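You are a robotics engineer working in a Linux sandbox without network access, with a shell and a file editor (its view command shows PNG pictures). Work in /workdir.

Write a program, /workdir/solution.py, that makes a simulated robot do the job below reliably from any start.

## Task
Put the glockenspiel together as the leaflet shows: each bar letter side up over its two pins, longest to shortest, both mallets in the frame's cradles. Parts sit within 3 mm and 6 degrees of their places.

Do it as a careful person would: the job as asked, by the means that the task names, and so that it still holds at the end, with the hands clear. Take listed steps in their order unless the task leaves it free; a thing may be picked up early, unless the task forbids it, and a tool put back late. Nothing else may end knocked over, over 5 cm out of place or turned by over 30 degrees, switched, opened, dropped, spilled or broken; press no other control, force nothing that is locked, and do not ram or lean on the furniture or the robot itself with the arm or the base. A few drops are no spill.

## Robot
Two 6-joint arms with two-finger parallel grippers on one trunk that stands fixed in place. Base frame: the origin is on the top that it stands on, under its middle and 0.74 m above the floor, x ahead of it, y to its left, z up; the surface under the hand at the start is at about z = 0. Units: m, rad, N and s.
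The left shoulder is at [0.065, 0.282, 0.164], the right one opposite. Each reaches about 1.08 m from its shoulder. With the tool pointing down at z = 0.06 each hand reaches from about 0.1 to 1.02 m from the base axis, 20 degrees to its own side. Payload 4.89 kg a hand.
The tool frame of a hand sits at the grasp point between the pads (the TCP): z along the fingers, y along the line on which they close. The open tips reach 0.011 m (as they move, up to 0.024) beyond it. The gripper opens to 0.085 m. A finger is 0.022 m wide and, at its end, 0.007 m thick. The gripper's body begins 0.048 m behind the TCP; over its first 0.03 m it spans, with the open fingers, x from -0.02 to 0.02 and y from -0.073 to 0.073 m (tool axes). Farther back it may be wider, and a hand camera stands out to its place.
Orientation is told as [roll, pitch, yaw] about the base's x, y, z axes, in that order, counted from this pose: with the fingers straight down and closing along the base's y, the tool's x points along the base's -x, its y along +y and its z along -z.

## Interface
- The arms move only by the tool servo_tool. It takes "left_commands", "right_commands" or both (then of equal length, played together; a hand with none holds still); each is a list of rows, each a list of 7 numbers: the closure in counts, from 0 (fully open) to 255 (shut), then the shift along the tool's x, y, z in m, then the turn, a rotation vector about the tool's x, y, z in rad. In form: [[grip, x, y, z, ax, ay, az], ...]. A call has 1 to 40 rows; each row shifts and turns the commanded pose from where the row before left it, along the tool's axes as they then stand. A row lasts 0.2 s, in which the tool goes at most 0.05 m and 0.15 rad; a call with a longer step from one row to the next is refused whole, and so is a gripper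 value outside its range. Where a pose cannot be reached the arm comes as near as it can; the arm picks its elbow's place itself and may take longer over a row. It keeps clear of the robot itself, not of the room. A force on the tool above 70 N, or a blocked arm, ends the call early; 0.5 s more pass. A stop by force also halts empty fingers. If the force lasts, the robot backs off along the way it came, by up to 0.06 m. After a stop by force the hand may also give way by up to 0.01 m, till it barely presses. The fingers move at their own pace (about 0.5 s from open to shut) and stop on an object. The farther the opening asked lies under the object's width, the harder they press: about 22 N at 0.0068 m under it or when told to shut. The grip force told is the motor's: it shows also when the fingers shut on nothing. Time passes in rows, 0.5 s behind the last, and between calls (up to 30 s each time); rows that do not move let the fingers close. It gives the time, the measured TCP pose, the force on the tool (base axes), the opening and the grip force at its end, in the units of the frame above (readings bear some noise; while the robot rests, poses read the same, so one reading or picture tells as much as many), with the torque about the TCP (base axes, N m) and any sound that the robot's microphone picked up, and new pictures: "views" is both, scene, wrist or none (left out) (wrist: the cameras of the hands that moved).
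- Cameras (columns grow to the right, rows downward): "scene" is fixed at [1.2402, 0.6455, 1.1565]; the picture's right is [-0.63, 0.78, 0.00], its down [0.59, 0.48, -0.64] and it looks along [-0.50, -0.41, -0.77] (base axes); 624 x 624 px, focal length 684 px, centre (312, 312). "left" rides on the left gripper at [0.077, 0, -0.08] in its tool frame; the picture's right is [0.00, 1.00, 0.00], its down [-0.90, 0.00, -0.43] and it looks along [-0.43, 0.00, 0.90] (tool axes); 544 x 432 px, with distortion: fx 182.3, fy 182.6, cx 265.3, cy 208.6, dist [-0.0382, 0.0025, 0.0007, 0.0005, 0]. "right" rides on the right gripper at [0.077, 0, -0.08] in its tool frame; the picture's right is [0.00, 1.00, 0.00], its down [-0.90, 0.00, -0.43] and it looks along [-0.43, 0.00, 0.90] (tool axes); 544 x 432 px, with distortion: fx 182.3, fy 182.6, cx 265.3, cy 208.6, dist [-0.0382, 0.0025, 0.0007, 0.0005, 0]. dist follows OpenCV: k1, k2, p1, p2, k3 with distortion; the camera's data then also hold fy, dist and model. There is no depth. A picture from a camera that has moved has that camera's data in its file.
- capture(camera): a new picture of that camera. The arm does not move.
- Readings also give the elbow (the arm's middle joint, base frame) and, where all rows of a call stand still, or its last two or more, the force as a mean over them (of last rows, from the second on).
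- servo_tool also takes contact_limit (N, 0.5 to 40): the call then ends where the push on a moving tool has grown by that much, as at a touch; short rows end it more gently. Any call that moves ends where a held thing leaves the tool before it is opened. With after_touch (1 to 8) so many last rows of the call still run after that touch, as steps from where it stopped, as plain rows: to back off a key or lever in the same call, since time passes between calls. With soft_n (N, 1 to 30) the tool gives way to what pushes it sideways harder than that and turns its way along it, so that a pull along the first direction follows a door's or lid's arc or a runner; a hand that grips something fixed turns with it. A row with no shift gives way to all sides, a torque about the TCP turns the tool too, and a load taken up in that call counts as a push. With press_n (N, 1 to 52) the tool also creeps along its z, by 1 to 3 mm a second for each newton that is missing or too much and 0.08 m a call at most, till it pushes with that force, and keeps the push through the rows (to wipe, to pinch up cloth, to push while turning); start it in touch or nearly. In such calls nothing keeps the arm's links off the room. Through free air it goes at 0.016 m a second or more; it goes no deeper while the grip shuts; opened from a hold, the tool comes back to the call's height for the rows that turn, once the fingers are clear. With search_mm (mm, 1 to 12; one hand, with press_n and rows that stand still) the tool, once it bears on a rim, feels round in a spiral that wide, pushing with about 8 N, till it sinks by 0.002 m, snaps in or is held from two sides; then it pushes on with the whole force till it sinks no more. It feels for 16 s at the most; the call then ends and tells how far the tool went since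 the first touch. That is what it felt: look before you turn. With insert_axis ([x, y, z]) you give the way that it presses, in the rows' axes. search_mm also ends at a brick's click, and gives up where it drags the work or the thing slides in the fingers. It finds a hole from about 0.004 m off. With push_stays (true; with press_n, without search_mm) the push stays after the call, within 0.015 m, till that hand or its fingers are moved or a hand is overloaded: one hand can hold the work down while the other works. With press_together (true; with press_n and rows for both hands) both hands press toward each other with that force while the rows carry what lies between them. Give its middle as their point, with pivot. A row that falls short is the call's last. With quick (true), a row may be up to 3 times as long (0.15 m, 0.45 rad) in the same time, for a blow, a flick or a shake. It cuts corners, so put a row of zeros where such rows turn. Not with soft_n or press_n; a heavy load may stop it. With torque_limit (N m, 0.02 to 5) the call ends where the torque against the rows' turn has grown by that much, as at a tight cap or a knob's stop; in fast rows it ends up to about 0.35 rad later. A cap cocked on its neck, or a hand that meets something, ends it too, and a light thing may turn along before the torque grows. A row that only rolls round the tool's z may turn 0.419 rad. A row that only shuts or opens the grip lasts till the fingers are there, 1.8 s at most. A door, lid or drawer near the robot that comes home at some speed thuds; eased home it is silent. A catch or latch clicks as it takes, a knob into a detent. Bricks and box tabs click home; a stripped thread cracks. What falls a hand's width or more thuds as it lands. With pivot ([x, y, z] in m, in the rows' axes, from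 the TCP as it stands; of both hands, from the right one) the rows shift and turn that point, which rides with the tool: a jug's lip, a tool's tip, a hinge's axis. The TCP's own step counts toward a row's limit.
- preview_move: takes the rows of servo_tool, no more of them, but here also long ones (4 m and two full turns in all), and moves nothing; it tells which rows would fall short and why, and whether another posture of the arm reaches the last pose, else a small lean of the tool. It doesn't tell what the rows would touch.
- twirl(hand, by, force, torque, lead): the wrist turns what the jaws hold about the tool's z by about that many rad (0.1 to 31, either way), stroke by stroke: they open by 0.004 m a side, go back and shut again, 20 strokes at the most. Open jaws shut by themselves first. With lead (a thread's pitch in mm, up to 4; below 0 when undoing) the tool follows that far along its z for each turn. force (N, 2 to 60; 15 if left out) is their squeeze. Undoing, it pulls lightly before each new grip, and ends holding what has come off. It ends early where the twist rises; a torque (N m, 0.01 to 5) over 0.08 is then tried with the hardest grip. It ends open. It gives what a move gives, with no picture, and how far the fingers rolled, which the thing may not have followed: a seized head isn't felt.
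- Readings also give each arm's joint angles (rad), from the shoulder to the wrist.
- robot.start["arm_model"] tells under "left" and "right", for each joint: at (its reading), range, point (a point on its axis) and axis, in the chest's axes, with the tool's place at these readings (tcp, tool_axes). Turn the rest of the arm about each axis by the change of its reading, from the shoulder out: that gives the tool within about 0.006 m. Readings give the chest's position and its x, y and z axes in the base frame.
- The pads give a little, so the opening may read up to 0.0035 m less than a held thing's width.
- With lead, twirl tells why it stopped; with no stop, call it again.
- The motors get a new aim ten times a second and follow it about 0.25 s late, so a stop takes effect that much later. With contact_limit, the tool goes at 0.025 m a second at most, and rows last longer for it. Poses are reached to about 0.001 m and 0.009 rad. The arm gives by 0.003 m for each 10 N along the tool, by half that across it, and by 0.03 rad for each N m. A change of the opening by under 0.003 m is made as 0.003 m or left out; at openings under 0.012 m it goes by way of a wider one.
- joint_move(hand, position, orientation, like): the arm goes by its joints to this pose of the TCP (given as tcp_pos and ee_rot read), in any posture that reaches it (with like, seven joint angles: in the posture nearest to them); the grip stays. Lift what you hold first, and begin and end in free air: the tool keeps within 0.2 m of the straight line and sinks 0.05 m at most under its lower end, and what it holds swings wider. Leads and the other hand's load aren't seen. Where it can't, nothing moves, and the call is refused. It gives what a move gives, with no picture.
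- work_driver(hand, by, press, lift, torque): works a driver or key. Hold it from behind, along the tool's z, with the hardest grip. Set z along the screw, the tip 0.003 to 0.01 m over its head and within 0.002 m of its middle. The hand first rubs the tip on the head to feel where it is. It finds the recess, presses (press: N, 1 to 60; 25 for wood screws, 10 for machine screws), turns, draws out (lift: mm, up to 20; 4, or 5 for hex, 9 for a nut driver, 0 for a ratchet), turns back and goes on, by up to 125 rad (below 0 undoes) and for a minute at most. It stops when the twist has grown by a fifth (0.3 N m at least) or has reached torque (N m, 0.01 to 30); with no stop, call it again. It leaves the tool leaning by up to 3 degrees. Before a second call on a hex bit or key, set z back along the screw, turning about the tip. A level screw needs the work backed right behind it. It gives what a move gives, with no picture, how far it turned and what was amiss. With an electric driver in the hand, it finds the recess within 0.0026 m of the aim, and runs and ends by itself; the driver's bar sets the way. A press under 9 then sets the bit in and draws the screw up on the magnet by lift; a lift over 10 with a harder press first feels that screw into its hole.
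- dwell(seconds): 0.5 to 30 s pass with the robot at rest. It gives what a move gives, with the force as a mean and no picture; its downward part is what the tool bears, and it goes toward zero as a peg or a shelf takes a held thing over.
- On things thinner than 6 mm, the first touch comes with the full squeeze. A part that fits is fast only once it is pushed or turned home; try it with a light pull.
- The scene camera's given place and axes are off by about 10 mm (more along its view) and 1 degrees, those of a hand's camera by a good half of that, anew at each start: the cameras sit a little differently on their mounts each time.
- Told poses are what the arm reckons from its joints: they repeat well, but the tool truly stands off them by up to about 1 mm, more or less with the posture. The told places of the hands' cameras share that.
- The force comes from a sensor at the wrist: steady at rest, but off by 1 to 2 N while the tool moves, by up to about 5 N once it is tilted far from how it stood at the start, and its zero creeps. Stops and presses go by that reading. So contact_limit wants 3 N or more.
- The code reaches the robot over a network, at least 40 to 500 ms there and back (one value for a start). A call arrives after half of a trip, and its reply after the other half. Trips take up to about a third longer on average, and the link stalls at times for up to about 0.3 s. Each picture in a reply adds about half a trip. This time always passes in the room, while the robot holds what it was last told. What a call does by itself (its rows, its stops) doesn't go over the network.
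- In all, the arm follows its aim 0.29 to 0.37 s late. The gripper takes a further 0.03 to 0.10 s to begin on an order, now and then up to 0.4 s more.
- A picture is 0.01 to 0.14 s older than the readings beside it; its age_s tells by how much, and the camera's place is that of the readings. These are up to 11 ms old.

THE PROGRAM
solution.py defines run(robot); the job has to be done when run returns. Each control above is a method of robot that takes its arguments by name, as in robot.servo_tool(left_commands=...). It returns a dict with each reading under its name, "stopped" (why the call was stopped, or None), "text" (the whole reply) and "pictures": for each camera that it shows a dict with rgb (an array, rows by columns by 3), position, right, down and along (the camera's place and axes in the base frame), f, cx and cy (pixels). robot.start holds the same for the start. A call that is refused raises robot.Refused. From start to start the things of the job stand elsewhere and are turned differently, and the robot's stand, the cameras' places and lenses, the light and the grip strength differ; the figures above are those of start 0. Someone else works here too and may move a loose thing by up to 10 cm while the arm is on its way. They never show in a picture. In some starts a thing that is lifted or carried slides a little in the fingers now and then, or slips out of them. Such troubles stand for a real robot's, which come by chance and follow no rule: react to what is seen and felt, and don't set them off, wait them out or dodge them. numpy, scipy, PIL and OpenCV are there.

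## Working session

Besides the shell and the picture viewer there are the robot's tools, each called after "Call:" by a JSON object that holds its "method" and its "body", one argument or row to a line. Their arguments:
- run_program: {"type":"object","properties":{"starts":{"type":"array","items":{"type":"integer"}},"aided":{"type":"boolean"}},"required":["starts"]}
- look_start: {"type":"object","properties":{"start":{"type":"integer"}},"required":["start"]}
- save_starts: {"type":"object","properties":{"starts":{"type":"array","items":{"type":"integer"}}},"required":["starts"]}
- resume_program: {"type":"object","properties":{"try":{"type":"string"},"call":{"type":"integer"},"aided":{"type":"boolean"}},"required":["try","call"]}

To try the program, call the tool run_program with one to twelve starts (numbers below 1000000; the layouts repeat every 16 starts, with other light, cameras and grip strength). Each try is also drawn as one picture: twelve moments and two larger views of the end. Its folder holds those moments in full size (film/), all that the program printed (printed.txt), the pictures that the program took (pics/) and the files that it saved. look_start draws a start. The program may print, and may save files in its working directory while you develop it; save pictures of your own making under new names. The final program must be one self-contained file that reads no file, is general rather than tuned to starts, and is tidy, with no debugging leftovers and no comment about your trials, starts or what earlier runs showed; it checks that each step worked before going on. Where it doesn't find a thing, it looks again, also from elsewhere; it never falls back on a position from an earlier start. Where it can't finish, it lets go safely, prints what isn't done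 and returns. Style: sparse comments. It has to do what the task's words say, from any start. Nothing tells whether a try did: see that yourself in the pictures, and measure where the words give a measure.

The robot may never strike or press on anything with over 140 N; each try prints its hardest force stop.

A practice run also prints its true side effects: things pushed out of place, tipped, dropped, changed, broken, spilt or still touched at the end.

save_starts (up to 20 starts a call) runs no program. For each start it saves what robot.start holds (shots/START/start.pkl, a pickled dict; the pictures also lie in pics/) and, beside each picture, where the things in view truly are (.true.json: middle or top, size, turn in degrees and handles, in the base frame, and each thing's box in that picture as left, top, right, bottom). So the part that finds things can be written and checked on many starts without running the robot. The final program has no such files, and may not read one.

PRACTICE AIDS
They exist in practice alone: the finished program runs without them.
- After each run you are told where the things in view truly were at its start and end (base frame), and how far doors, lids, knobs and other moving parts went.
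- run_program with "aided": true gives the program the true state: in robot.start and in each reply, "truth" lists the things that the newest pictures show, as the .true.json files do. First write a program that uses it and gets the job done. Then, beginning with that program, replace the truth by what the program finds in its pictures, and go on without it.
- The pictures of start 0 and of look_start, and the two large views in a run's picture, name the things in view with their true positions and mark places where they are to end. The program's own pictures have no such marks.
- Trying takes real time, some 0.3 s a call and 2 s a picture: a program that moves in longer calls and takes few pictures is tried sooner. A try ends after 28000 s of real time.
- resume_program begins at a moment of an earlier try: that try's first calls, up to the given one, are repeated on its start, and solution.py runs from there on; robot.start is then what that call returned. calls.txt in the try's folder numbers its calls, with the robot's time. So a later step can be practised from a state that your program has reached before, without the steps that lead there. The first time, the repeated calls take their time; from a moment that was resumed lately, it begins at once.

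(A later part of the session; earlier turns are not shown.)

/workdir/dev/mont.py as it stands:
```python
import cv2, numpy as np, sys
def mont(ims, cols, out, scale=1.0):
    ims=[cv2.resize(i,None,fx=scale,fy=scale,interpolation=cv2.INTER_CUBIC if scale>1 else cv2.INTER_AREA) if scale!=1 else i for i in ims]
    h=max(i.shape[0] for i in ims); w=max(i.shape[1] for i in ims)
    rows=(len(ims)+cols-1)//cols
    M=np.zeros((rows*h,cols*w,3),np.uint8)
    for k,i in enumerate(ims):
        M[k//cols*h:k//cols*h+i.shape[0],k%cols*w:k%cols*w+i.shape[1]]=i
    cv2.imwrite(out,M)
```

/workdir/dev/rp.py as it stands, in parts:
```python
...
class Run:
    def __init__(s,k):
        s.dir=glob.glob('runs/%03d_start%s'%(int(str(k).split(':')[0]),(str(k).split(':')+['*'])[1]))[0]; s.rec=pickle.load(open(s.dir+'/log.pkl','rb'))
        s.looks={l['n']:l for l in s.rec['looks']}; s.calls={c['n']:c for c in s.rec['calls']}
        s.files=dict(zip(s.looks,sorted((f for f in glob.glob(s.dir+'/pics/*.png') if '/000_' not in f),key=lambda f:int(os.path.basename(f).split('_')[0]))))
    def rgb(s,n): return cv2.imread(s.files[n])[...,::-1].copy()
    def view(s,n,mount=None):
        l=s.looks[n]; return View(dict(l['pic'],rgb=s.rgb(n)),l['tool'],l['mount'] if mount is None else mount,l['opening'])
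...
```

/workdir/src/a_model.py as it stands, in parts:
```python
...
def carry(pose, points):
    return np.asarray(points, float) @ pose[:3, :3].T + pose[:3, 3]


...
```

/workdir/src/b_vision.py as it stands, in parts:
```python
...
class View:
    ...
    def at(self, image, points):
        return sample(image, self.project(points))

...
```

```bash
cd /workdir; d=$(ls -d runs/*_start8 | tail -1); cut -c1-900 $d/notes.txt | grep -v "_force\|torque\|chest\|ee_rot"; ls $d/pics/*.png; cat > dev/t7.py <<'EOF'
import sys; sys.path.insert(0,'dev')
from rp import *
R=Run('9:16'); v=R.view(20); ims=[]
for x in (0.011,):
    y,z=np.meshgrid(np.arange(-0.08,0.08,0.00025),np.arange(-0.06,0.03,0.00025))
    im=v.at(v.rgb,carry(v.tool,np.stack([np.full_like(y,x),y,z],-1)))[...,::-1]
    im=(255*(im/255)**0.5).astype(np.uint8).copy()
    for k in range(0,640,40): cv2.line(im,(k,0),(k,360),(0,255,0),1) if k%80==0 else None; cv2.putText(im,str(k//4-80),(k,10),0,0.35,(0,0,255))
    for k in range(0,360,40): cv2.line(im,(0,k),(640,k),(0,255,0),1); cv2.putText(im,str(k//4-60),(0,k),0,0.35,(0,0,255))
    ims.append(im)
d=sorted(glob.glob('runs/*_start8'))[-1]
ims+=[cv2.imread(f) for f in sorted(glob.glob(d+'/pics/*.png'))[-3:]]
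print(v.opening); mont(ims,2,'v/a.png')
EOF
python dev/t7.py
```

```text
[3] {'stopped': None, 'text': "left hand would fall short: row 2 (row 2: the arm would meet the robot's body; short by 0.019 m and 0.0 rad; no clear posture reaches the last pose from here; it does with the tool turned by [-0.262, 0.035, 0.0] rad about the base axes)", 'left hand would fall short': "row 2 (row 2: the arm would meet the robot's body; short by 0.019 m and 0.0 rad; no clear posture reaches the last pose from here; it does with the tool turned by [-0.262, 0.035, 0.0] rad about the base axes)", 'truth': [{'name': 'glockenspiel frame', 'centre': [0.458, 0.046, 0.031], 'size': [0.424, 0.192, 0.061], 'yaw': 91.0, 'tilt': 0, 'foot_top_z': [0.0, 0.061]}, {'name': 'long red tone bar', 'centre': [0.459, -0.287, 0.023], 'size': [0.022, 0.173, 0.006], 'yaw': 175.0, 'tilt': 0, 'foot_top_z': [0.02, 0.026]}, {'name': 'long orange tone bar', 'centre': [0.379, 0.395, 0.023], 'size': [0.022
[5] {'stopped': None, 'text': 'every row is in reach', 'every row is in reach': '', 'truth': [{'name': 'glockenspiel frame', 'centre': [0.458, 0.046, 0.031], 'size': [0.424, 0.192, 0.061], 'yaw': 91.0, 'tilt': 0, 'foot_top_z': [0.0, 0.061]}, {'name': 'long red tone bar', 'centre': [0.459, -0.287, 0.023], 'size': [0.022, 0.173, 0.006], 'yaw': 175.0, 'tilt': 0, 'foot_top_z': [0.02, 0.026]}, {'name': 'long orange tone bar', 'centre': [0.379, 0.395, 0.023], 'size': [0.022, 0.164, 0.006], 'yaw': 173.0, 'tilt': 0, 'foot_top_z': [0.02, 0.026]}, {'name': 'long yellow tone bar', 'centre': [0.602, -0.299, 0.023], 'size': [0.022, 0.154, 0.006], 'yaw': 175.0, 'tilt': 0, 'foot_top_z': [0.02, 0.026]}, {'name': 'long green tone bar', 'centre': [0.522, 0.378, 0.023], 'size': [0.022, 0.15, 0.006], 'yaw': 173.0, 'tilt': 0, 'foot_top_z':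 [0.02, 0.026]}, {'name': 'long teal tone bar', 'centre': [0.363, -0.2
[9] left 0.283 0.407 [10, 20, 30]
[16] left 0.262 0.449 []
[23] right 0.269 -0.32 [10, 20, 30]
[30] left 0.25 0.33 [-20, -30]
[30] {'at': [-0.02513, -0.18518, 0.0, 1.75475, 1.5708, 1.56975, -0.02147], 'range': [[-2.96706, 2.96706], [-1.65806, 1.95477], [0.0, 0.0], [0.03491, 2.86234], [-1.15192, 4.76475], [-2.96706, 2.96706], [-3.05433, 3.05433]], 'point': [[0.06, 0.42, 0.0], [0.0635, 0.282, 0.0], [0.0635, 0.282, 0.0], [-0.0181, 0.411, 0.4178], [0.3738, 0.4209, 0.4182], [0.377, 0.2939, 0.4182], [0.4771, 0.2963, 0.3184]], 'axis': [[0.0, 0.0, -1.0], [-0.0251, 0.9997, 0.0], [0.0, 0.0, 0.0], [-0.0251, 0.9997, 0.0], [0.0251, -0.9997, 0.0], [0.9997, 0.0251, 0.0011], [-0.0012, 0.0009, 1.0]], 'slides': [False, False, False, False, False, False, False], 'tcp': [0.4772, 0.2962, 0.1763], 'tool_axes': [[-1.0, -0.0036, -0.0012], [-0.0036, 1.0, -0.001], [0.0012, -0.0009, -1.0]]}
[30] [[-1.    0.   -0.    0.58]
 [ 0.    0.   -1.    0.06]
 [ 0.   -1.   -0.    0.2 ]
 [ 0.    0.    0.    1.  ]] [[-1.    0.    0.    0.54]
 [ 0.    0.    1.    0.04]
 [ 0.    1.   -0.    0.2 ]
 [ 0.    0.    0.    1.  ]]
[31] False [0.5753 0.0668 0.2003]
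[32] False [ 0.5444 -0.0284  0.2004]
[34] True [0.5448 0.0371 0.2004] [0.544 0.037 0.2  ]
[35] time_s: 16.5
left_tcp_pos: [0.575, 0.0669, 0.2002]
left_gripper_width: 0.0224
left_joint angles: [-0.044, 0.386, 0.0, 1.981, 1.635, 0.061, -0.731]
left_elbow: [0.22, 0.42, 0.558]
right_tcp_pos: [0.5448, 0.0371, 0.2004]
right_gripper_width: 0.036
right_joint angles: [0.162, 0.864, 0.0, 1.763, 4.234, 0.164, 1.609]
right_elbow: [0.3781, -0.3611, 0.4399]
right joints allow a turn about the tool's z of: [1.396, -4.712]
runs/010_start8/pics/000_left.png
runs/010_start8/pics/000_right.png
runs/010_start8/pics/000_scene.png
runs/010_start8/pics/034_right.png
runs/010_start8/pics/037_right.png
runs/010_start8/pics/038_scene.pngTraceback (most recent call last):
  File "/workdir/dev/t7.py", line 13, in <module>
    print(v.opening); mont(ims,2,'v/a.png')
          ^^^^^^^^^
AttributeError: 'View' object has no attribute 'opening'
```

View /workdir/v/a.png

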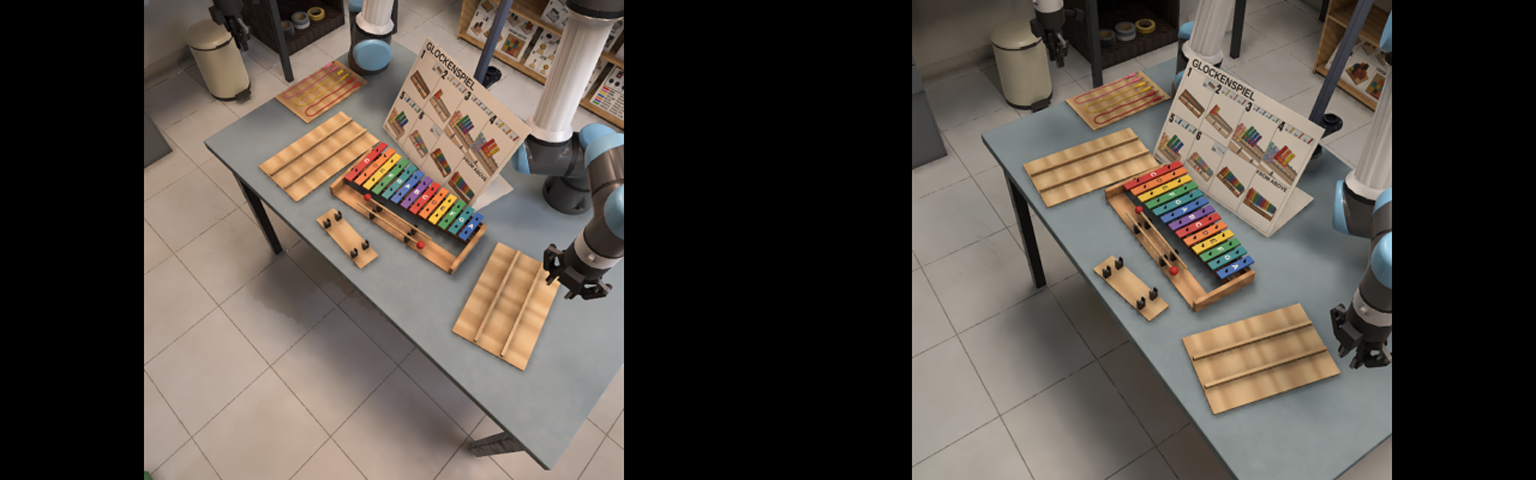

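```bash
cd /workdir; ls; ls dev src runs 2>/dev/null | head -80; wc -l src/*.py; cat build.py; cat src/a_model.py
```

```text
build.py
dev
pics
runs
shots
solution.py
src
start0
v
dev:
base.py
cal0.pkl
e1.py
e2.py
ev.py
geo.py
leaf.pkl
m1.py
m2.py
m3.py
m4.py
m5.py
m6.py
m7.py
mont.py
rec.py
rp.py
t1.py
t2.py
t3.py
t4.py
t5.py
t6.py
t7.py
x1.py

runs:
002_start4
003_start0
004_start0
005_start0
006_start1
006_start2
006_start3
006_start4
006_start5
006_start6
007_start0
007_start2
007_start4
008_start0
009_start10
009_start11
009_start12
009_start13
009_start14
009_start15
009_start16
009_start18
009_start20
009_start7
009_start8
009_start9
010_start8

src:
a_model.py
b_vision.py
c_hand.py
d_job.py
  138 src/a_model.py
  336 src/b_vision.py
   97 src/c_hand.py
  285 src/d_job.py
  856 total
import sys, glob
src = ''.join(open(f).read() for f in sorted(glob.glob('src/*.py')))
if 'final' in sys.argv:
    src = ''.join(l for l in src.splitlines(True) if not l.rstrip().endswith('# dev'))
else:
    for extra in sys.argv[1:]:
        src += open(extra).read()
    src += open('dev/rec.py').read()
compile(src, 'solution.py', 'exec')
open('solution.py', 'w').write(src)
print(len(src.splitlines()), 'lines')
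"""Assembles the glockenspiel: 13 bars over their pins, then both mallets into the cradles."""
from collections import namedtuple

import cv2
import numpy as np
from scipy.optimize import least_squares
from scipy.spatial.transform import Rotation

# Sizes in m. The frame's x runs from the bars to the cradles, its y from long bars to short ones.
BAR_LENGTHS = 0.1733 * 2 ** (-np.array([0, 2, 4, 5, 7, 9, 11, 12, 14, 16, 17, 19, 21]) / 24)
BAR_WIDTH, BAR_HEIGHT, BAR_PITCH = 0.022, 0.006, 0.030
HOLE_AT, HOLE_RADIUS = 0.276, 0.0032
FELT_TOP, PIN_TOP, PIN_RADIUS = 0.0445, 0.061, 0.002
BOARD_BAR_Z = 0.023
CRADLE_X, CRADLE_Y, CRADLE_FLOOR, CRADLE_TOP = (0.0909, 0.1219), 0.060, 0.029, 0.040
MALLET_HALF, HEAD_AT, HEAD_RADIUS, SHAFT_RADIUS = 0.115, 0.104, 0.0108, 0.0032

# Hue in degrees where each paint begins, is full, stays full and ends.
PAINTS = {
    'red': (-30, -15, 9, 17), 'orange': (9, 17, 24, 38), 'yellow': (32, 40, 58, 75),
    'green': (65, 85, 142, 162), 'teal': (142, 162, 192, 208), 'blue': (198, 212, 240, 258),
    'purple': (240, 258, 305, 335),
}

Box = namedtuple('Box', 'pose half')
Marks = namedtuple('Marks', 'points tangents normals inner group')
Edges = namedtuple('Edges', 'view points pixels normals group found')
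Fit = namedtuple('Fit', 'pose support')
SPOKES = np.array([(np.cos(a), np.sin(a), 0) for a in np.arange(16) * np.pi / 8])


# ---------------------------------------------------------------- geometry

def pose_of(position=(0, 0, 0), axes=np.eye(3)):
    pose = np.eye(4)
    pose[:3, :3], pose[:3, 3] = axes, position
    return pose


def motion(x=0.0, y=0.0, z=0.0, rx=0.0, ry=0.0, rz=0.0):
    return pose_of((x, y, z), Rotation.from_rotvec([rx, ry, rz]).as_matrix())


def motion_between(a, b):
    step = inverse(a) @ b
    return np.r_[step[:3, 3], Rotation.from_matrix(step[:3, :3]).as_rotvec()]


def inverse(pose):
    return pose_of(-pose[:3, :3].T @ pose[:3, 3], pose[:3, :3].T)


def carry(pose, points):
    return np.asarray(points, float) @ pose[:3, :3].T + pose[:3, 3]


def heading(pose):
    return np.arctan2(pose[1, 0], pose[0, 0])


def levelled(pose):
    return motion(*pose[:3, 3], rz=heading(pose))


def unit(vectors):
    return vectors / np.maximum(np.linalg.norm(vectors, axis=-1, keepdims=True), 1e-12)


def wrapped(angle):
    return (angle + np.pi) % (2 * np.pi) - np.pi


def span(x, y, z):
    limits = np.array([x, y, z], float)
    return Box(pose_of(limits.mean(1)), np.abs(limits[:, 1] - limits[:, 0]) / 2)


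def placed(pose, boxes):
    return [Box(pose @ box.pose, box.half) for box in boxes]


def blocked(boxes, eye, points, through=False):
    """Which sight lines from the eye meet a box before their point (or anywhere, with through)."""
    hit = np.zeros(points.shape[:-1], bool)
    for box in boxes:
        origin = carry(inverse(box.pose), eye)
        ray = (points - eye) @ box.pose[:3, :3] + 1e-12
        a, b = (-box.half - origin) / ray, (box.half - origin) / ray
        enter, leave = np.minimum(a, b).max(-1), np.maximum(a, b).min(-1)
        hit |= (enter < leave) & (leave > 0) & (through | (enter < 0.995))
    return hit


def marks_of(points, tangents, normals, depth, group):
    """Outline points; the thing's own colour is taken depth behind each."""
    points = np.array(points, float).reshape(-1, 3)
    tangents, normals = (np.broadcast_to(v, points.shape).astype(float) for v in (tangents, normals))
    return Marks(points, tangents, normals, points - depth * normals, np.full(len(points), group))


def silhouette(box, eye, spacing, group):
    origin, axes = carry(inverse(box.pose), eye), box.pose[:3, :3]
    parts = []
    for k in np.flatnonzero(box.half > 0.004):
        i, j, room = (k + 1) % 3, (k + 2) % 3, box.half[k] - 0.002
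        for si, sj in ((1, 1), (1, -1), (-1, 1), (-1, -1)):
            if (origin[i] * si > box.half[i]) != (origin[j] * sj > box.half[j]):
                edge = np.zeros((int(2 * room / spacing) + 2, 3))
                edge[:, i], edge[:, j] = si * box.half[i], sj * box.half[j]
                edge[:, k] = np.linspace(-room, room, len(edge))
                normals = unit(np.cross(np.eye(3)[k], edge - origin))
                normals *= np.sign((normals * edge).sum(1))[:, None]
                parts.append(marks_of(carry(box.pose, edge), axes[:, k], normals @ axes.T, 0.002, group))
    return parts


def joined(parts):
    return Marks(*(np.concatenate(column) for column in zip(*parts)))


def chosen(marks, keep):
    return Marks(*(column[keep] for column in marks))


def tip_reach(opening):
    """How far the fingertips lie beyond the TCP; the fingers swing on an arc."""
    return np.sqrt(0.0567 ** 2 - (opening / 2 - 0.0055) ** 2) - 0.0320


def gripper_boxes(opening):
    tip, inside = tip_reach(opening), opening / 2
    boxes = [span((-0.038, 0.038), (-0.04, 0.04), (-0.15, -0.075)),
             span((-0.02, 0.02), (-0.073, 0.073), (-0.078, -0.048))]
    for side in (-1, 1):
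        boxes += [span((-0.011, 0.011), (side * inside, side * (inside + 0.008)), (tip - 0.018, tip)),
                  span((-0.012, 0.012), (side * inside, side * (inside + 0.014)), (tip - 0.04, tip - 0.018)),
                  span((-0.02, 0.02), (side * inside, side * (inside + 0.035)), (-0.048, tip - 0.04))]
    return boxes
```

```bash
cd /workdir; cat src/b_vision.py
```

```text
# ---------------------------------------------------------------- pictures

class View:
    """One picture of a hand camera, with the tool's pose and the fingers that hide parts of it."""

    def __init__(self, picture, tool, mount, opening):
        self.rgb = cv2.GaussianBlur(picture['rgb'].astype(np.float32), (0, 0), 0.5)
        self.hsv = cv2.cvtColor(cv2.GaussianBlur(self.rgb, (0, 0), 0.8) / 255, cv2.COLOR_RGB2HSV)
        self.focal = np.array([picture['f'], picture.get('fy', picture['f'])])
        self.centre = np.array([picture['cx'], picture['cy']])
        self.lens = np.array(picture.get('dist', np.zeros(5)), float)
        self.tool = tool
        self.hand = placed(tool, gripper_boxes(opening))
        self.remount(mount)

    def remount(self, mount):
        self.camera = self.tool @ mount
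        self.eye = self.camera[:3, 3]
        self.spots = None

    def project(self, points):
        q = (points - self.eye) @ self.camera[:3, :3]
        depth = np.maximum(q[..., 2], 0.3 * np.hypot(q[..., 0], q[..., 1]) + 1e-6)
        x, y = q[..., 0] / depth, q[..., 1] / depth
        k1, k2, p1, p2, k3 = self.lens
        r2 = x * x + y * y
        gain = 1 + r2 * (k1 + r2 * (k2 + r2 * k3))
        return np.stack([x * gain + 2 * p1 * x * y + p2 * (r2 + 2 * x * x),
                         y * gain + p1 * (r2 + 2 * y * y) + 2 * p2 * x * y], -1) * self.focal + self.centre

    def shows(self, points, hiding=()):
        pixels = self.project(points)
        inside = ((pixels > 3) & (pixels < np.array(self.rgb.shape[1::-1]) - 4)).all(-1)
        return inside & ~blocked(self.hand + list(hiding), self.eye, points)

    def at(self, image, points):
        return sample(image, self.project(points))

    def flat(self, image, centre, radius, cell):
        """The image laid onto the level plane through centre: its grid of points, values and what is in sight."""
        steps = np.arange(-radius, radius + cell / 2, cell)
        grid = np.stack([*np.meshgrid(steps, steps, indexing='ij'), np.zeros((len(steps),) * 2)], -1) + centre
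        shown = cv2.resize(self.shows(grid[::4, ::4]).astype(np.uint8), grid.shape[:2], interpolation=cv2.INTER_NEAREST)
        return grid, self.at(image, grid), shown

    def paint(self, name):
        """How much each pixel looks like that paint, from 0 to 1."""
        limits = np.array(PAINTS[name], float)
        hue = (self.hsv[..., 0] - limits.mean() + 180) % 360 - 180 + limits.mean()
        return (np.interp(hue, limits, [0, 1, 1, 0]) * np.interp(self.hsv[..., 1], [0.08, 0.3], [0, 1])
                * np.interp(self.hsv[..., 2], [0.08, 0.18], [0, 1])).astype(np.float32)

    def darkness(self):
        value = self.hsv[..., 2]
        return np.interp(value / (cv2.GaussianBlur(value, (0, 0), 10) + 0.01), [0.5, 0.95], [1, 0]).astype(np.float32)

    def dark_spots(self):
        """Where rays to hole-sized dark spots meet the bars' usual height, and how dark each is."""
        if self.spots is None:
            radius = min(1.5 * self.eye[2], 0.45)
            grid, value, shown = self.flat(np.log(self.rgb.max(-1) + 10), np.r_[self.eye[:2], 0.026], radius, 0.001)
            smooth = cv2.GaussianBlur(value, (0, 0), 1.2)
            ring = np.min([np.roll(smooth, step, (0, 1)) for step in
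                           ((7, 0), (-7, 0), (0, 7), (0, -7), (5, 5), (5, -5), (-5, 5), (-5, -5))], 0)
            depth = (ring - cv2.GaussianBlur(value, (0, 0), 1.8)) * shown
            peaks = (depth >= cv2.dilate(depth, np.ones((9, 9), np.uint8))) & (depth > 0.06)
            best = np.argsort(-depth[peaks])[:150]
            self.spots = grid[peaks][best], depth[peaks][best]
        return self.spots


def sample(image, pixels):
    flat = pixels.reshape(-1, 2).astype(np.float32)
    rows = np.resize(flat, (len(flat) // 1024 + 1, 1024, 2))
    values = cv2.remap(image, rows, None, cv2.INTER_LINEAR, borderMode=cv2.BORDER_REPLICATE)
    return values.reshape(-1, *image.shape[2:])[:len(flat)].reshape(pixels.shape[:-1] + image.shape[2:])


def match_stencil(view, image, stencil, size, centre, radius, turns, count, cell=0.002):
    """The best level poses of a stencil(x, y) of weights, in the plane through centre."""
    grid, plane, shown = view.flat(image, centre, radius + size, cell)
    steps = np.arange(-round(size / cell), round(size / cell) + 1) * cell
    x, y = np.meshgrid(steps, steps, indexing='ij')
    best, best_turn = np.full(plane.shape, -np.inf, np.float32), np.zeros(plane.shape)
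    for turn in turns:
        weights = stencil(x * np.cos(turn) + y * np.sin(turn), y * np.cos(turn) - x * np.sin(turn))
        up, down = np.maximum(weights, 0), np.maximum(-weights, 0)
        kernel = (up / up.sum() - down / down.sum()).astype(np.float32)
        score = cv2.filter2D(plane * shown, -1, kernel, borderType=cv2.BORDER_CONSTANT)
        best_turn[score > best] = turn
        best = np.maximum(best, score)
    best[np.linalg.norm(grid - centre, axis=-1) > radius] = 0
    found = []
    while len(found) < count and best.max() > 0.1:
        peak = np.unravel_index(best.argmax(), best.shape)
        found.append(motion(*grid[peak], rz=best_turn[peak]))
        best[np.linalg.norm(grid - grid[peak], axis=-1) < 0.02] = 0
    return found


# ---------------------------------------------------------------- fitting outlines to edges

def find_edges(view, thing, pose, reach, hiding=()):
    """For each visible mark of the thing, the picture's edge across it within reach pixels."""
    marks = thing.marks(carry(inverse(pose), view.eye))
    points, normals = carry(pose, marks.points), marks.normals @ pose[:3, :3].T
    keep = view.shows(points, hiding) & view.shows(points + 0.002 * normals, hiding)
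    marks, points, normals = chosen(marks, keep), points[keep], normals[keep]
    pixels = view.project(points)
    along = view.project(points + 1e-4 * marks.tangents @ pose[:3, :3].T) - pixels
    across = unit(along[:, ::-1] * [-1, 1])
    across *= np.sign((across * (view.project(points + 1e-4 * normals) - pixels)).sum(1))[:, None]
    offsets = np.arange(-reach - 1, reach + 1.01, 0.25)
    strips = sample(view.rgb, pixels[:, None] + across[:, None] * offsets[:, None])
    level = thing.unlike(strips, view.at(view.rgb, carry(pose, marks.inner))[:, None])
    slope = level[:, 4:] - level[:, :-4]
    before, middle, after = slope[:, :-2], slope[:, 1:-1], slope[:, 2:]
    offsets = offsets[3:-3]
    merit = (middle * (middle >= before) * (middle >= after) * (middle > thing.faintest)
             * np.exp(-0.5 * (offsets / reach) ** 2) / (1 + 8 * level[:, 1:-5]))
    pick = np.arange(len(points)), merit.argmax(1)
    bend = np.minimum(before[pick] - 2 * middle[pick] + after[pick], -1e-9)
    offset = offsets[pick[1]] + np.clip(0.125 * (before[pick] - after[pick]) / bend, -0.2, 0.2)
    return Edges(view, marks.points, pixels + across * offset[:, None], across, marks.group, merit[pick] > 0)


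def misfit(edges, pose):
    gap = edges.view.project(carry(pose, edges.points)) - edges.pixels
    return (gap * edges.normals).sum(1) * edges.found


def fit_outline(views, thing, guess, slack, reaches=(4, 3, 2, 1.5, 1.5), hiding=()):
    """Moves the guess onto the pictures' edges; slack is its uncertainty along and about its own axes."""
    def errors(step):
        return np.concatenate([misfit(e, guess @ motion(*step)) for e in edges])

    slack, change = np.array(slack, float), np.zeros(6)
    for reach in reaches:
        edges = [find_edges(view, thing, guess @ motion(*change), reach, hiding) for view in views]
        for _ in range(3):
            error = errors(change)
            slopes = np.column_stack([(errors(change + 1e-6 * axis) - error) / 1e-6 for axis in np.eye(6)])
            weighted = slopes.T / (1 + (error / (0.3 * reach)) ** 2)
            change -= np.linalg.solve(weighted @ slopes + np.diag(slack ** -2.0),
                                      weighted @ error + change / slack ** 2)
    good = (np.abs(errors(change)) < 0.8) & np.concatenate([e.found for e in edges])
    group = np.concatenate([e.group for e in edges])
    support = {name: (int(good[group == name].sum()), int((group == name).sum())) for name in thing.groups}
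    return Fit(guess @ motion(*change), support)


def share(fit, *groups):
    good, seen = np.sum([fit.support[name] for name in groups], 0)
    return good / max(seen, 1)


def unlike_colour(strips, inner):
    """Distance from the thing's own colour, in which mere shading counts less."""
    shade = ((strips - inner) * unit(inner)).sum(-1)
    distance = np.sqrt(np.maximum(((strips - inner) ** 2).sum(-1) - 0.5 * shade ** 2, 0))
    return distance / (np.linalg.norm(inner, axis=-1) + 20)


# ---------------------------------------------------------------- the things

class Frame:
    groups = ('felt', 'pin', 'cradle')
    faintest = 0.025

    def __init__(self):
        self.pose = None
        self.pins = np.array([[side * HOLE_AT * length, BAR_PITCH * (k - 6), 0]
                              for k, length in enumerate(BAR_LENGTHS) for side in (-1, 1)])
        self.felts = [Box(motion(side * 0.0359, 0, FELT_TOP - 0.001, rz=side * 0.059), np.array([0.005, 0.2003, 0.001]))
                      for side in (-1, 1)]
        self.cradles = []
        for x in CRADLE_X:
            for y in ((side * CRADLE_Y - 0.005, side * CRADLE_Y + 0.005) for side in (-1, 1)):
                self.cradles += [span((x - 0.009, x + 0.009), y, (0.0095, CRADLE_FLOOR)),
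                                 span((x - 0.009, x - 0.0045), y, (CRADLE_FLOOR, CRADLE_TOP)),
                                 span((x + 0.0045, x + 0.009), y, (CRADLE_FLOOR, CRADLE_TOP))]
        self.wood = [Box(felt.pose @ motion(z=-FELT_TOP / 2), np.array([0.006, 0.2, FELT_TOP / 2 - 0.001]))
                     for felt in self.felts]
        self.wood += [span((-0.059, 0.133), (-0.212, -0.2), (0, 0.04)), span((-0.036, 0.133), (0.2, 0.212), (0, 0.04)),
                      span((0.08, 0.133), (-0.2, 0.2), (0, 0.0095))]

    @staticmethod
    def stencil(x, y):
        off = np.abs(np.abs(x) - 0.0359 + 0.059 * y)
        felts = (np.abs(y) < 0.2) * ((off < 0.005) - 1.0 * (off > 0.008) * (off < 0.016))
        return felts - 4.0 * (np.abs(np.abs(y) - 0.208) < 0.005) * (off < 0.005)

    def marks(self, eye):
        marks = joined([part for box in self.felts for part in silhouette(box, eye, 0.004, 'felt')]
                       + [part for box in self.cradles for part in silhouette(box, eye, 0.003, 'cradle')])
        unseen = blocked(self.wood, eye, marks.points)
        for gap in (0.0003, 0.002):
            unseen |= blocked(self.felts + self.cradles, eye, marks.points + gap * marks.normals, through=True)
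        parts = [chosen(marks, ~unseen)]
        pins = self.pins[np.linalg.norm((self.pins - eye)[:, :2], axis=1) > 0.03]
        sideways = unit(np.cross([0, 0, 1], pins - eye))
        for height in (0.049, 0.0525, 0.0545, 0.0565):
            for normals in (sideways, -sideways):
                points = pins + [0, 0, height] + PIN_RADIUS * normals
                parts.append(marks_of(points, (0, 0, 1), normals, PIN_RADIUS, 'pin'))
        return joined(parts)

    @staticmethod
    def unlike(strips, inner):
        light = strips.mean(-1) / 255
        return light - light.min(1, keepdims=True)


class Bar:
    """Its x runs along it toward the top of its letter, its z out of the face that lies up."""
    groups = ('side', 'end', 'hole', 'other hole')
    faintest = 0.015
    unlike = staticmethod(unlike_colour)
    width, approach, release = BAR_WIDTH, 0.026, 0.0005
    grasp = motion(z=tip_reach(BAR_WIDTH) - 0.011, rx=np.pi)

    def __init__(self, slot):
        self.paint = list(PAINTS)[slot % 7]
        self.name = f"{'long' if slot < 7 else 'short'} {self.paint} bar"
        self.half = np.array([BAR_LENGTHS[slot], BAR_WIDTH, BAR_HEIGHT]) / 2
        self.hole = HOLE_AT * BAR_LENGTHS[slot]
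        self.holes = np.array([(side * self.hole, 0, self.half[2]) for side in (-1, 1)])
        self.boxes = [Box(np.eye(4), self.half)]
        self.seat = motion(0, BAR_PITCH * (slot - 6), FELT_TOP + self.half[2], rz=np.pi)
        self.pose = None

    def marks(self, eye):
        length, width, top = self.half
        along = np.arange(0.010, length - 0.002, 0.004)
        parts = []
        for side, name in ((1, 'hole'), (-1, 'other hole')):
            parts += [
                marks_of([(x, side * width, top) for x in (*along, *-along)], (1, 0, 0), (0, side, 0), 0.0035, 'side'),
                marks_of([(side * length, y, top) for y in np.linspace(-0.008, 0.008, 7)], (0, 1, 0), (side, 0, 0),
                         0.0035, 'end'),
                marks_of([side * self.hole, 0, top] + HOLE_RADIUS * SPOKES, np.cross(SPOKES, (0, 0, 1)), -SPOKES,
                         0.0035, name)]
        return joined(parts)

    def painted(self, view, pose, hiding=()):
        spots = carry(pose, [(x, y, self.half[2]) for x in np.linspace(-0.9, 0.9, 14) * self.half[0]
                             for y in (-0.007, 0.007)])
        spots = spots[view.shows(spots, hiding)]
        if len(spots) < 8:
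            return False
        colours = view.at(view.rgb, spots)
        vivid = colours[np.argsort(colours.min(1) / (colours.max(1) + 1))[:len(spots) // 2]]
        hue, saturation, _ = cv2.cvtColor(np.median(vivid, 0)[None, None] / 255, cv2.COLOR_RGB2HSV)[0, 0]
        first, full, last_full, last = PAINTS[self.paint]
        return saturation > 0.12 and (hue - (first + full) / 2) % 360 < (last + last_full - first - full) / 2

    def credit(self, view, fit, hiding=()):
        """How well a fit bears this bar out, from 0 to 1."""
        if fit.support['side'][1] < 16 or not self.painted(view, fit.pose, hiding):
            return 0.0
        holes = sorted(min(fit.support[name][0] / 12, 1) for name in ('hole', 'other hole'))
        return (share(fit, 'side') + min(fit.support['end'][0] / 12, 1) + 1.3 * holes[0] + 0.7 * holes[1]) / 4

    def guesses(self, view):
        """Poses that pairs of dark spots with this paint between them suggest, the likeliest first."""
        spots, depth = view.dark_spots()
        i, j = np.triu_indices(len(spots), 1)
        scale = 2 * self.hole / np.linalg.norm(spots[i] - spots[j], axis=1)
        ends = [view.eye + (spots[k] - view.eye) * scale[:, None] for k in (i, j)]
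        found = []
        for n in np.flatnonzero((ends[0][:, 2] > -0.02) & (ends[0][:, 2] < 0.08)):
            a, b = ends[0][n], ends[1][n]
            pose = motion(*(a + b) / 2, rz=np.arctan2(*(a - b)[1::-1])) @ motion(z=-self.half[2])
            if self.painted(view, pose):
                face = view.at(view.rgb, carry(pose, [(x, y, self.half[2]) for x in np.linspace(-0.9, 0.9, 10) * self.half[0]
                                                      for y in (-0.0075, 0.0075)]))
                spread = np.linalg.norm(face - np.median(face, 0), axis=1).mean() / (face.mean() + 10)
                found.append((min(depth[i[n]], depth[j[n]], 0.5) / (spread + 0.1), pose))
        return [pose for _, pose in sorted(found, key=lambda entry: -entry[0])]


class Mallet:
    """Its x runs along the shaft toward the head."""
    groups = ('head', 'shaft')
    faintest = 0.015
    unlike = staticmethod(unlike_colour)
    width, approach, release = 2 * SHAFT_RADIUS, 0.026, 0.0
    grasp = motion(0.025, 0, tip_reach(0) - 0.012, rx=np.pi)
    boxes = [span((-MALLET_HALF, HEAD_AT), *[(-SHAFT_RADIUS, SHAFT_RADIUS)] * 2),
             Box(motion(HEAD_AT), np.full(3, HEAD_RADIUS))]

    def __init__(self, cradle):
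        self.name = f"{('inner', 'outer')[cradle]} mallet"
        self.seat = motion(CRADLE_X[cradle], 0, CRADLE_FLOOR + SHAFT_RADIUS, rz=(cradle - 0.5) * np.pi)
        self.pose = None

    @staticmethod
    def stencil(x, y):
        off = np.hypot(x, y)
        return (off < 0.009) - 1.5 * (off > 0.016) * (off < 0.022)

    @staticmethod
    def marks(eye):
        sight = np.array([HEAD_AT, 0, 0]) - eye
        lean, sight = min(HEAD_RADIUS / np.linalg.norm(sight), 0.9), unit(sight)
        sideways = unit(np.cross(sight, (1, 0, 0)))
        spokes = SPOKES @ np.array([sideways, np.cross(sight, sideways), sight])
        spokes = spokes[(spokes[:, 0] > 0) | (np.abs(spokes @ sideways) > 0.5)]
        normals = spokes * np.sqrt(1 - lean ** 2) - sight * lean
        parts = [marks_of([HEAD_AT, 0, 0] + HEAD_RADIUS * normals, np.cross(spokes, sight), normals, 0.003, 'head')]
        axis = np.arange(-0.11, 0.082, 0.005)[:, None] * [1, 0, 0]
        return joined(parts + [marks_of(axis + SHAFT_RADIUS * normal, (1, 0, 0), normal, 0.002, 'shaft')
                               for normal in (sideways, -sideways)])

    def credit(self, view, fit, hiding=()):
        head = carry(fit.pose, (HEAD_AT, 0, 0))
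        if fit.support['shaft'][1] < 16 or fit.support['head'][1] < 8 or view.at(view.paint('red'), head) < 0.5:
            return 0.0
        return 0.7 * share(fit, 'head') + 0.3 * min(share(fit, 'shaft') / 0.6, 1)

    def guesses(self, view):
        """Poses that red discs with a pale stick running out of them suggest."""
        radius = min(1.5 * view.eye[2], 0.45)
        found = []
        for disc in match_stencil(view, view.paint('red'), self.stencil, 0.024, np.r_[view.eye[:2], 0.03], radius, [0], 5):
            poses = [disc @ motion(rz=turn) @ motion(-HEAD_AT) for turn in np.radians(np.arange(0, 360, 1.0))]
            lines = np.array([[(x, y, 0) for x in np.arange(-0.11, 0.085, 0.005)] for y in (-0.007, 0, 0.007)])
            points = np.array([carry(pose, lines) for pose in poses])
            left, middle, right = np.moveaxis(view.at(view.rgb, points), 1, 0)
            contrast = np.minimum(np.minimum(unlike_colour(left, middle), unlike_colour(right, middle)), 0.15)
            warm = (middle[..., 0] > 1.1 * middle[..., 2]) & (middle[..., 1] > 0.55 * middle[..., 0])
            score = (contrast * warm * view.shows(points[:, 1])).mean(1)
            found.append(poses[score.argmax()])
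        return found
```

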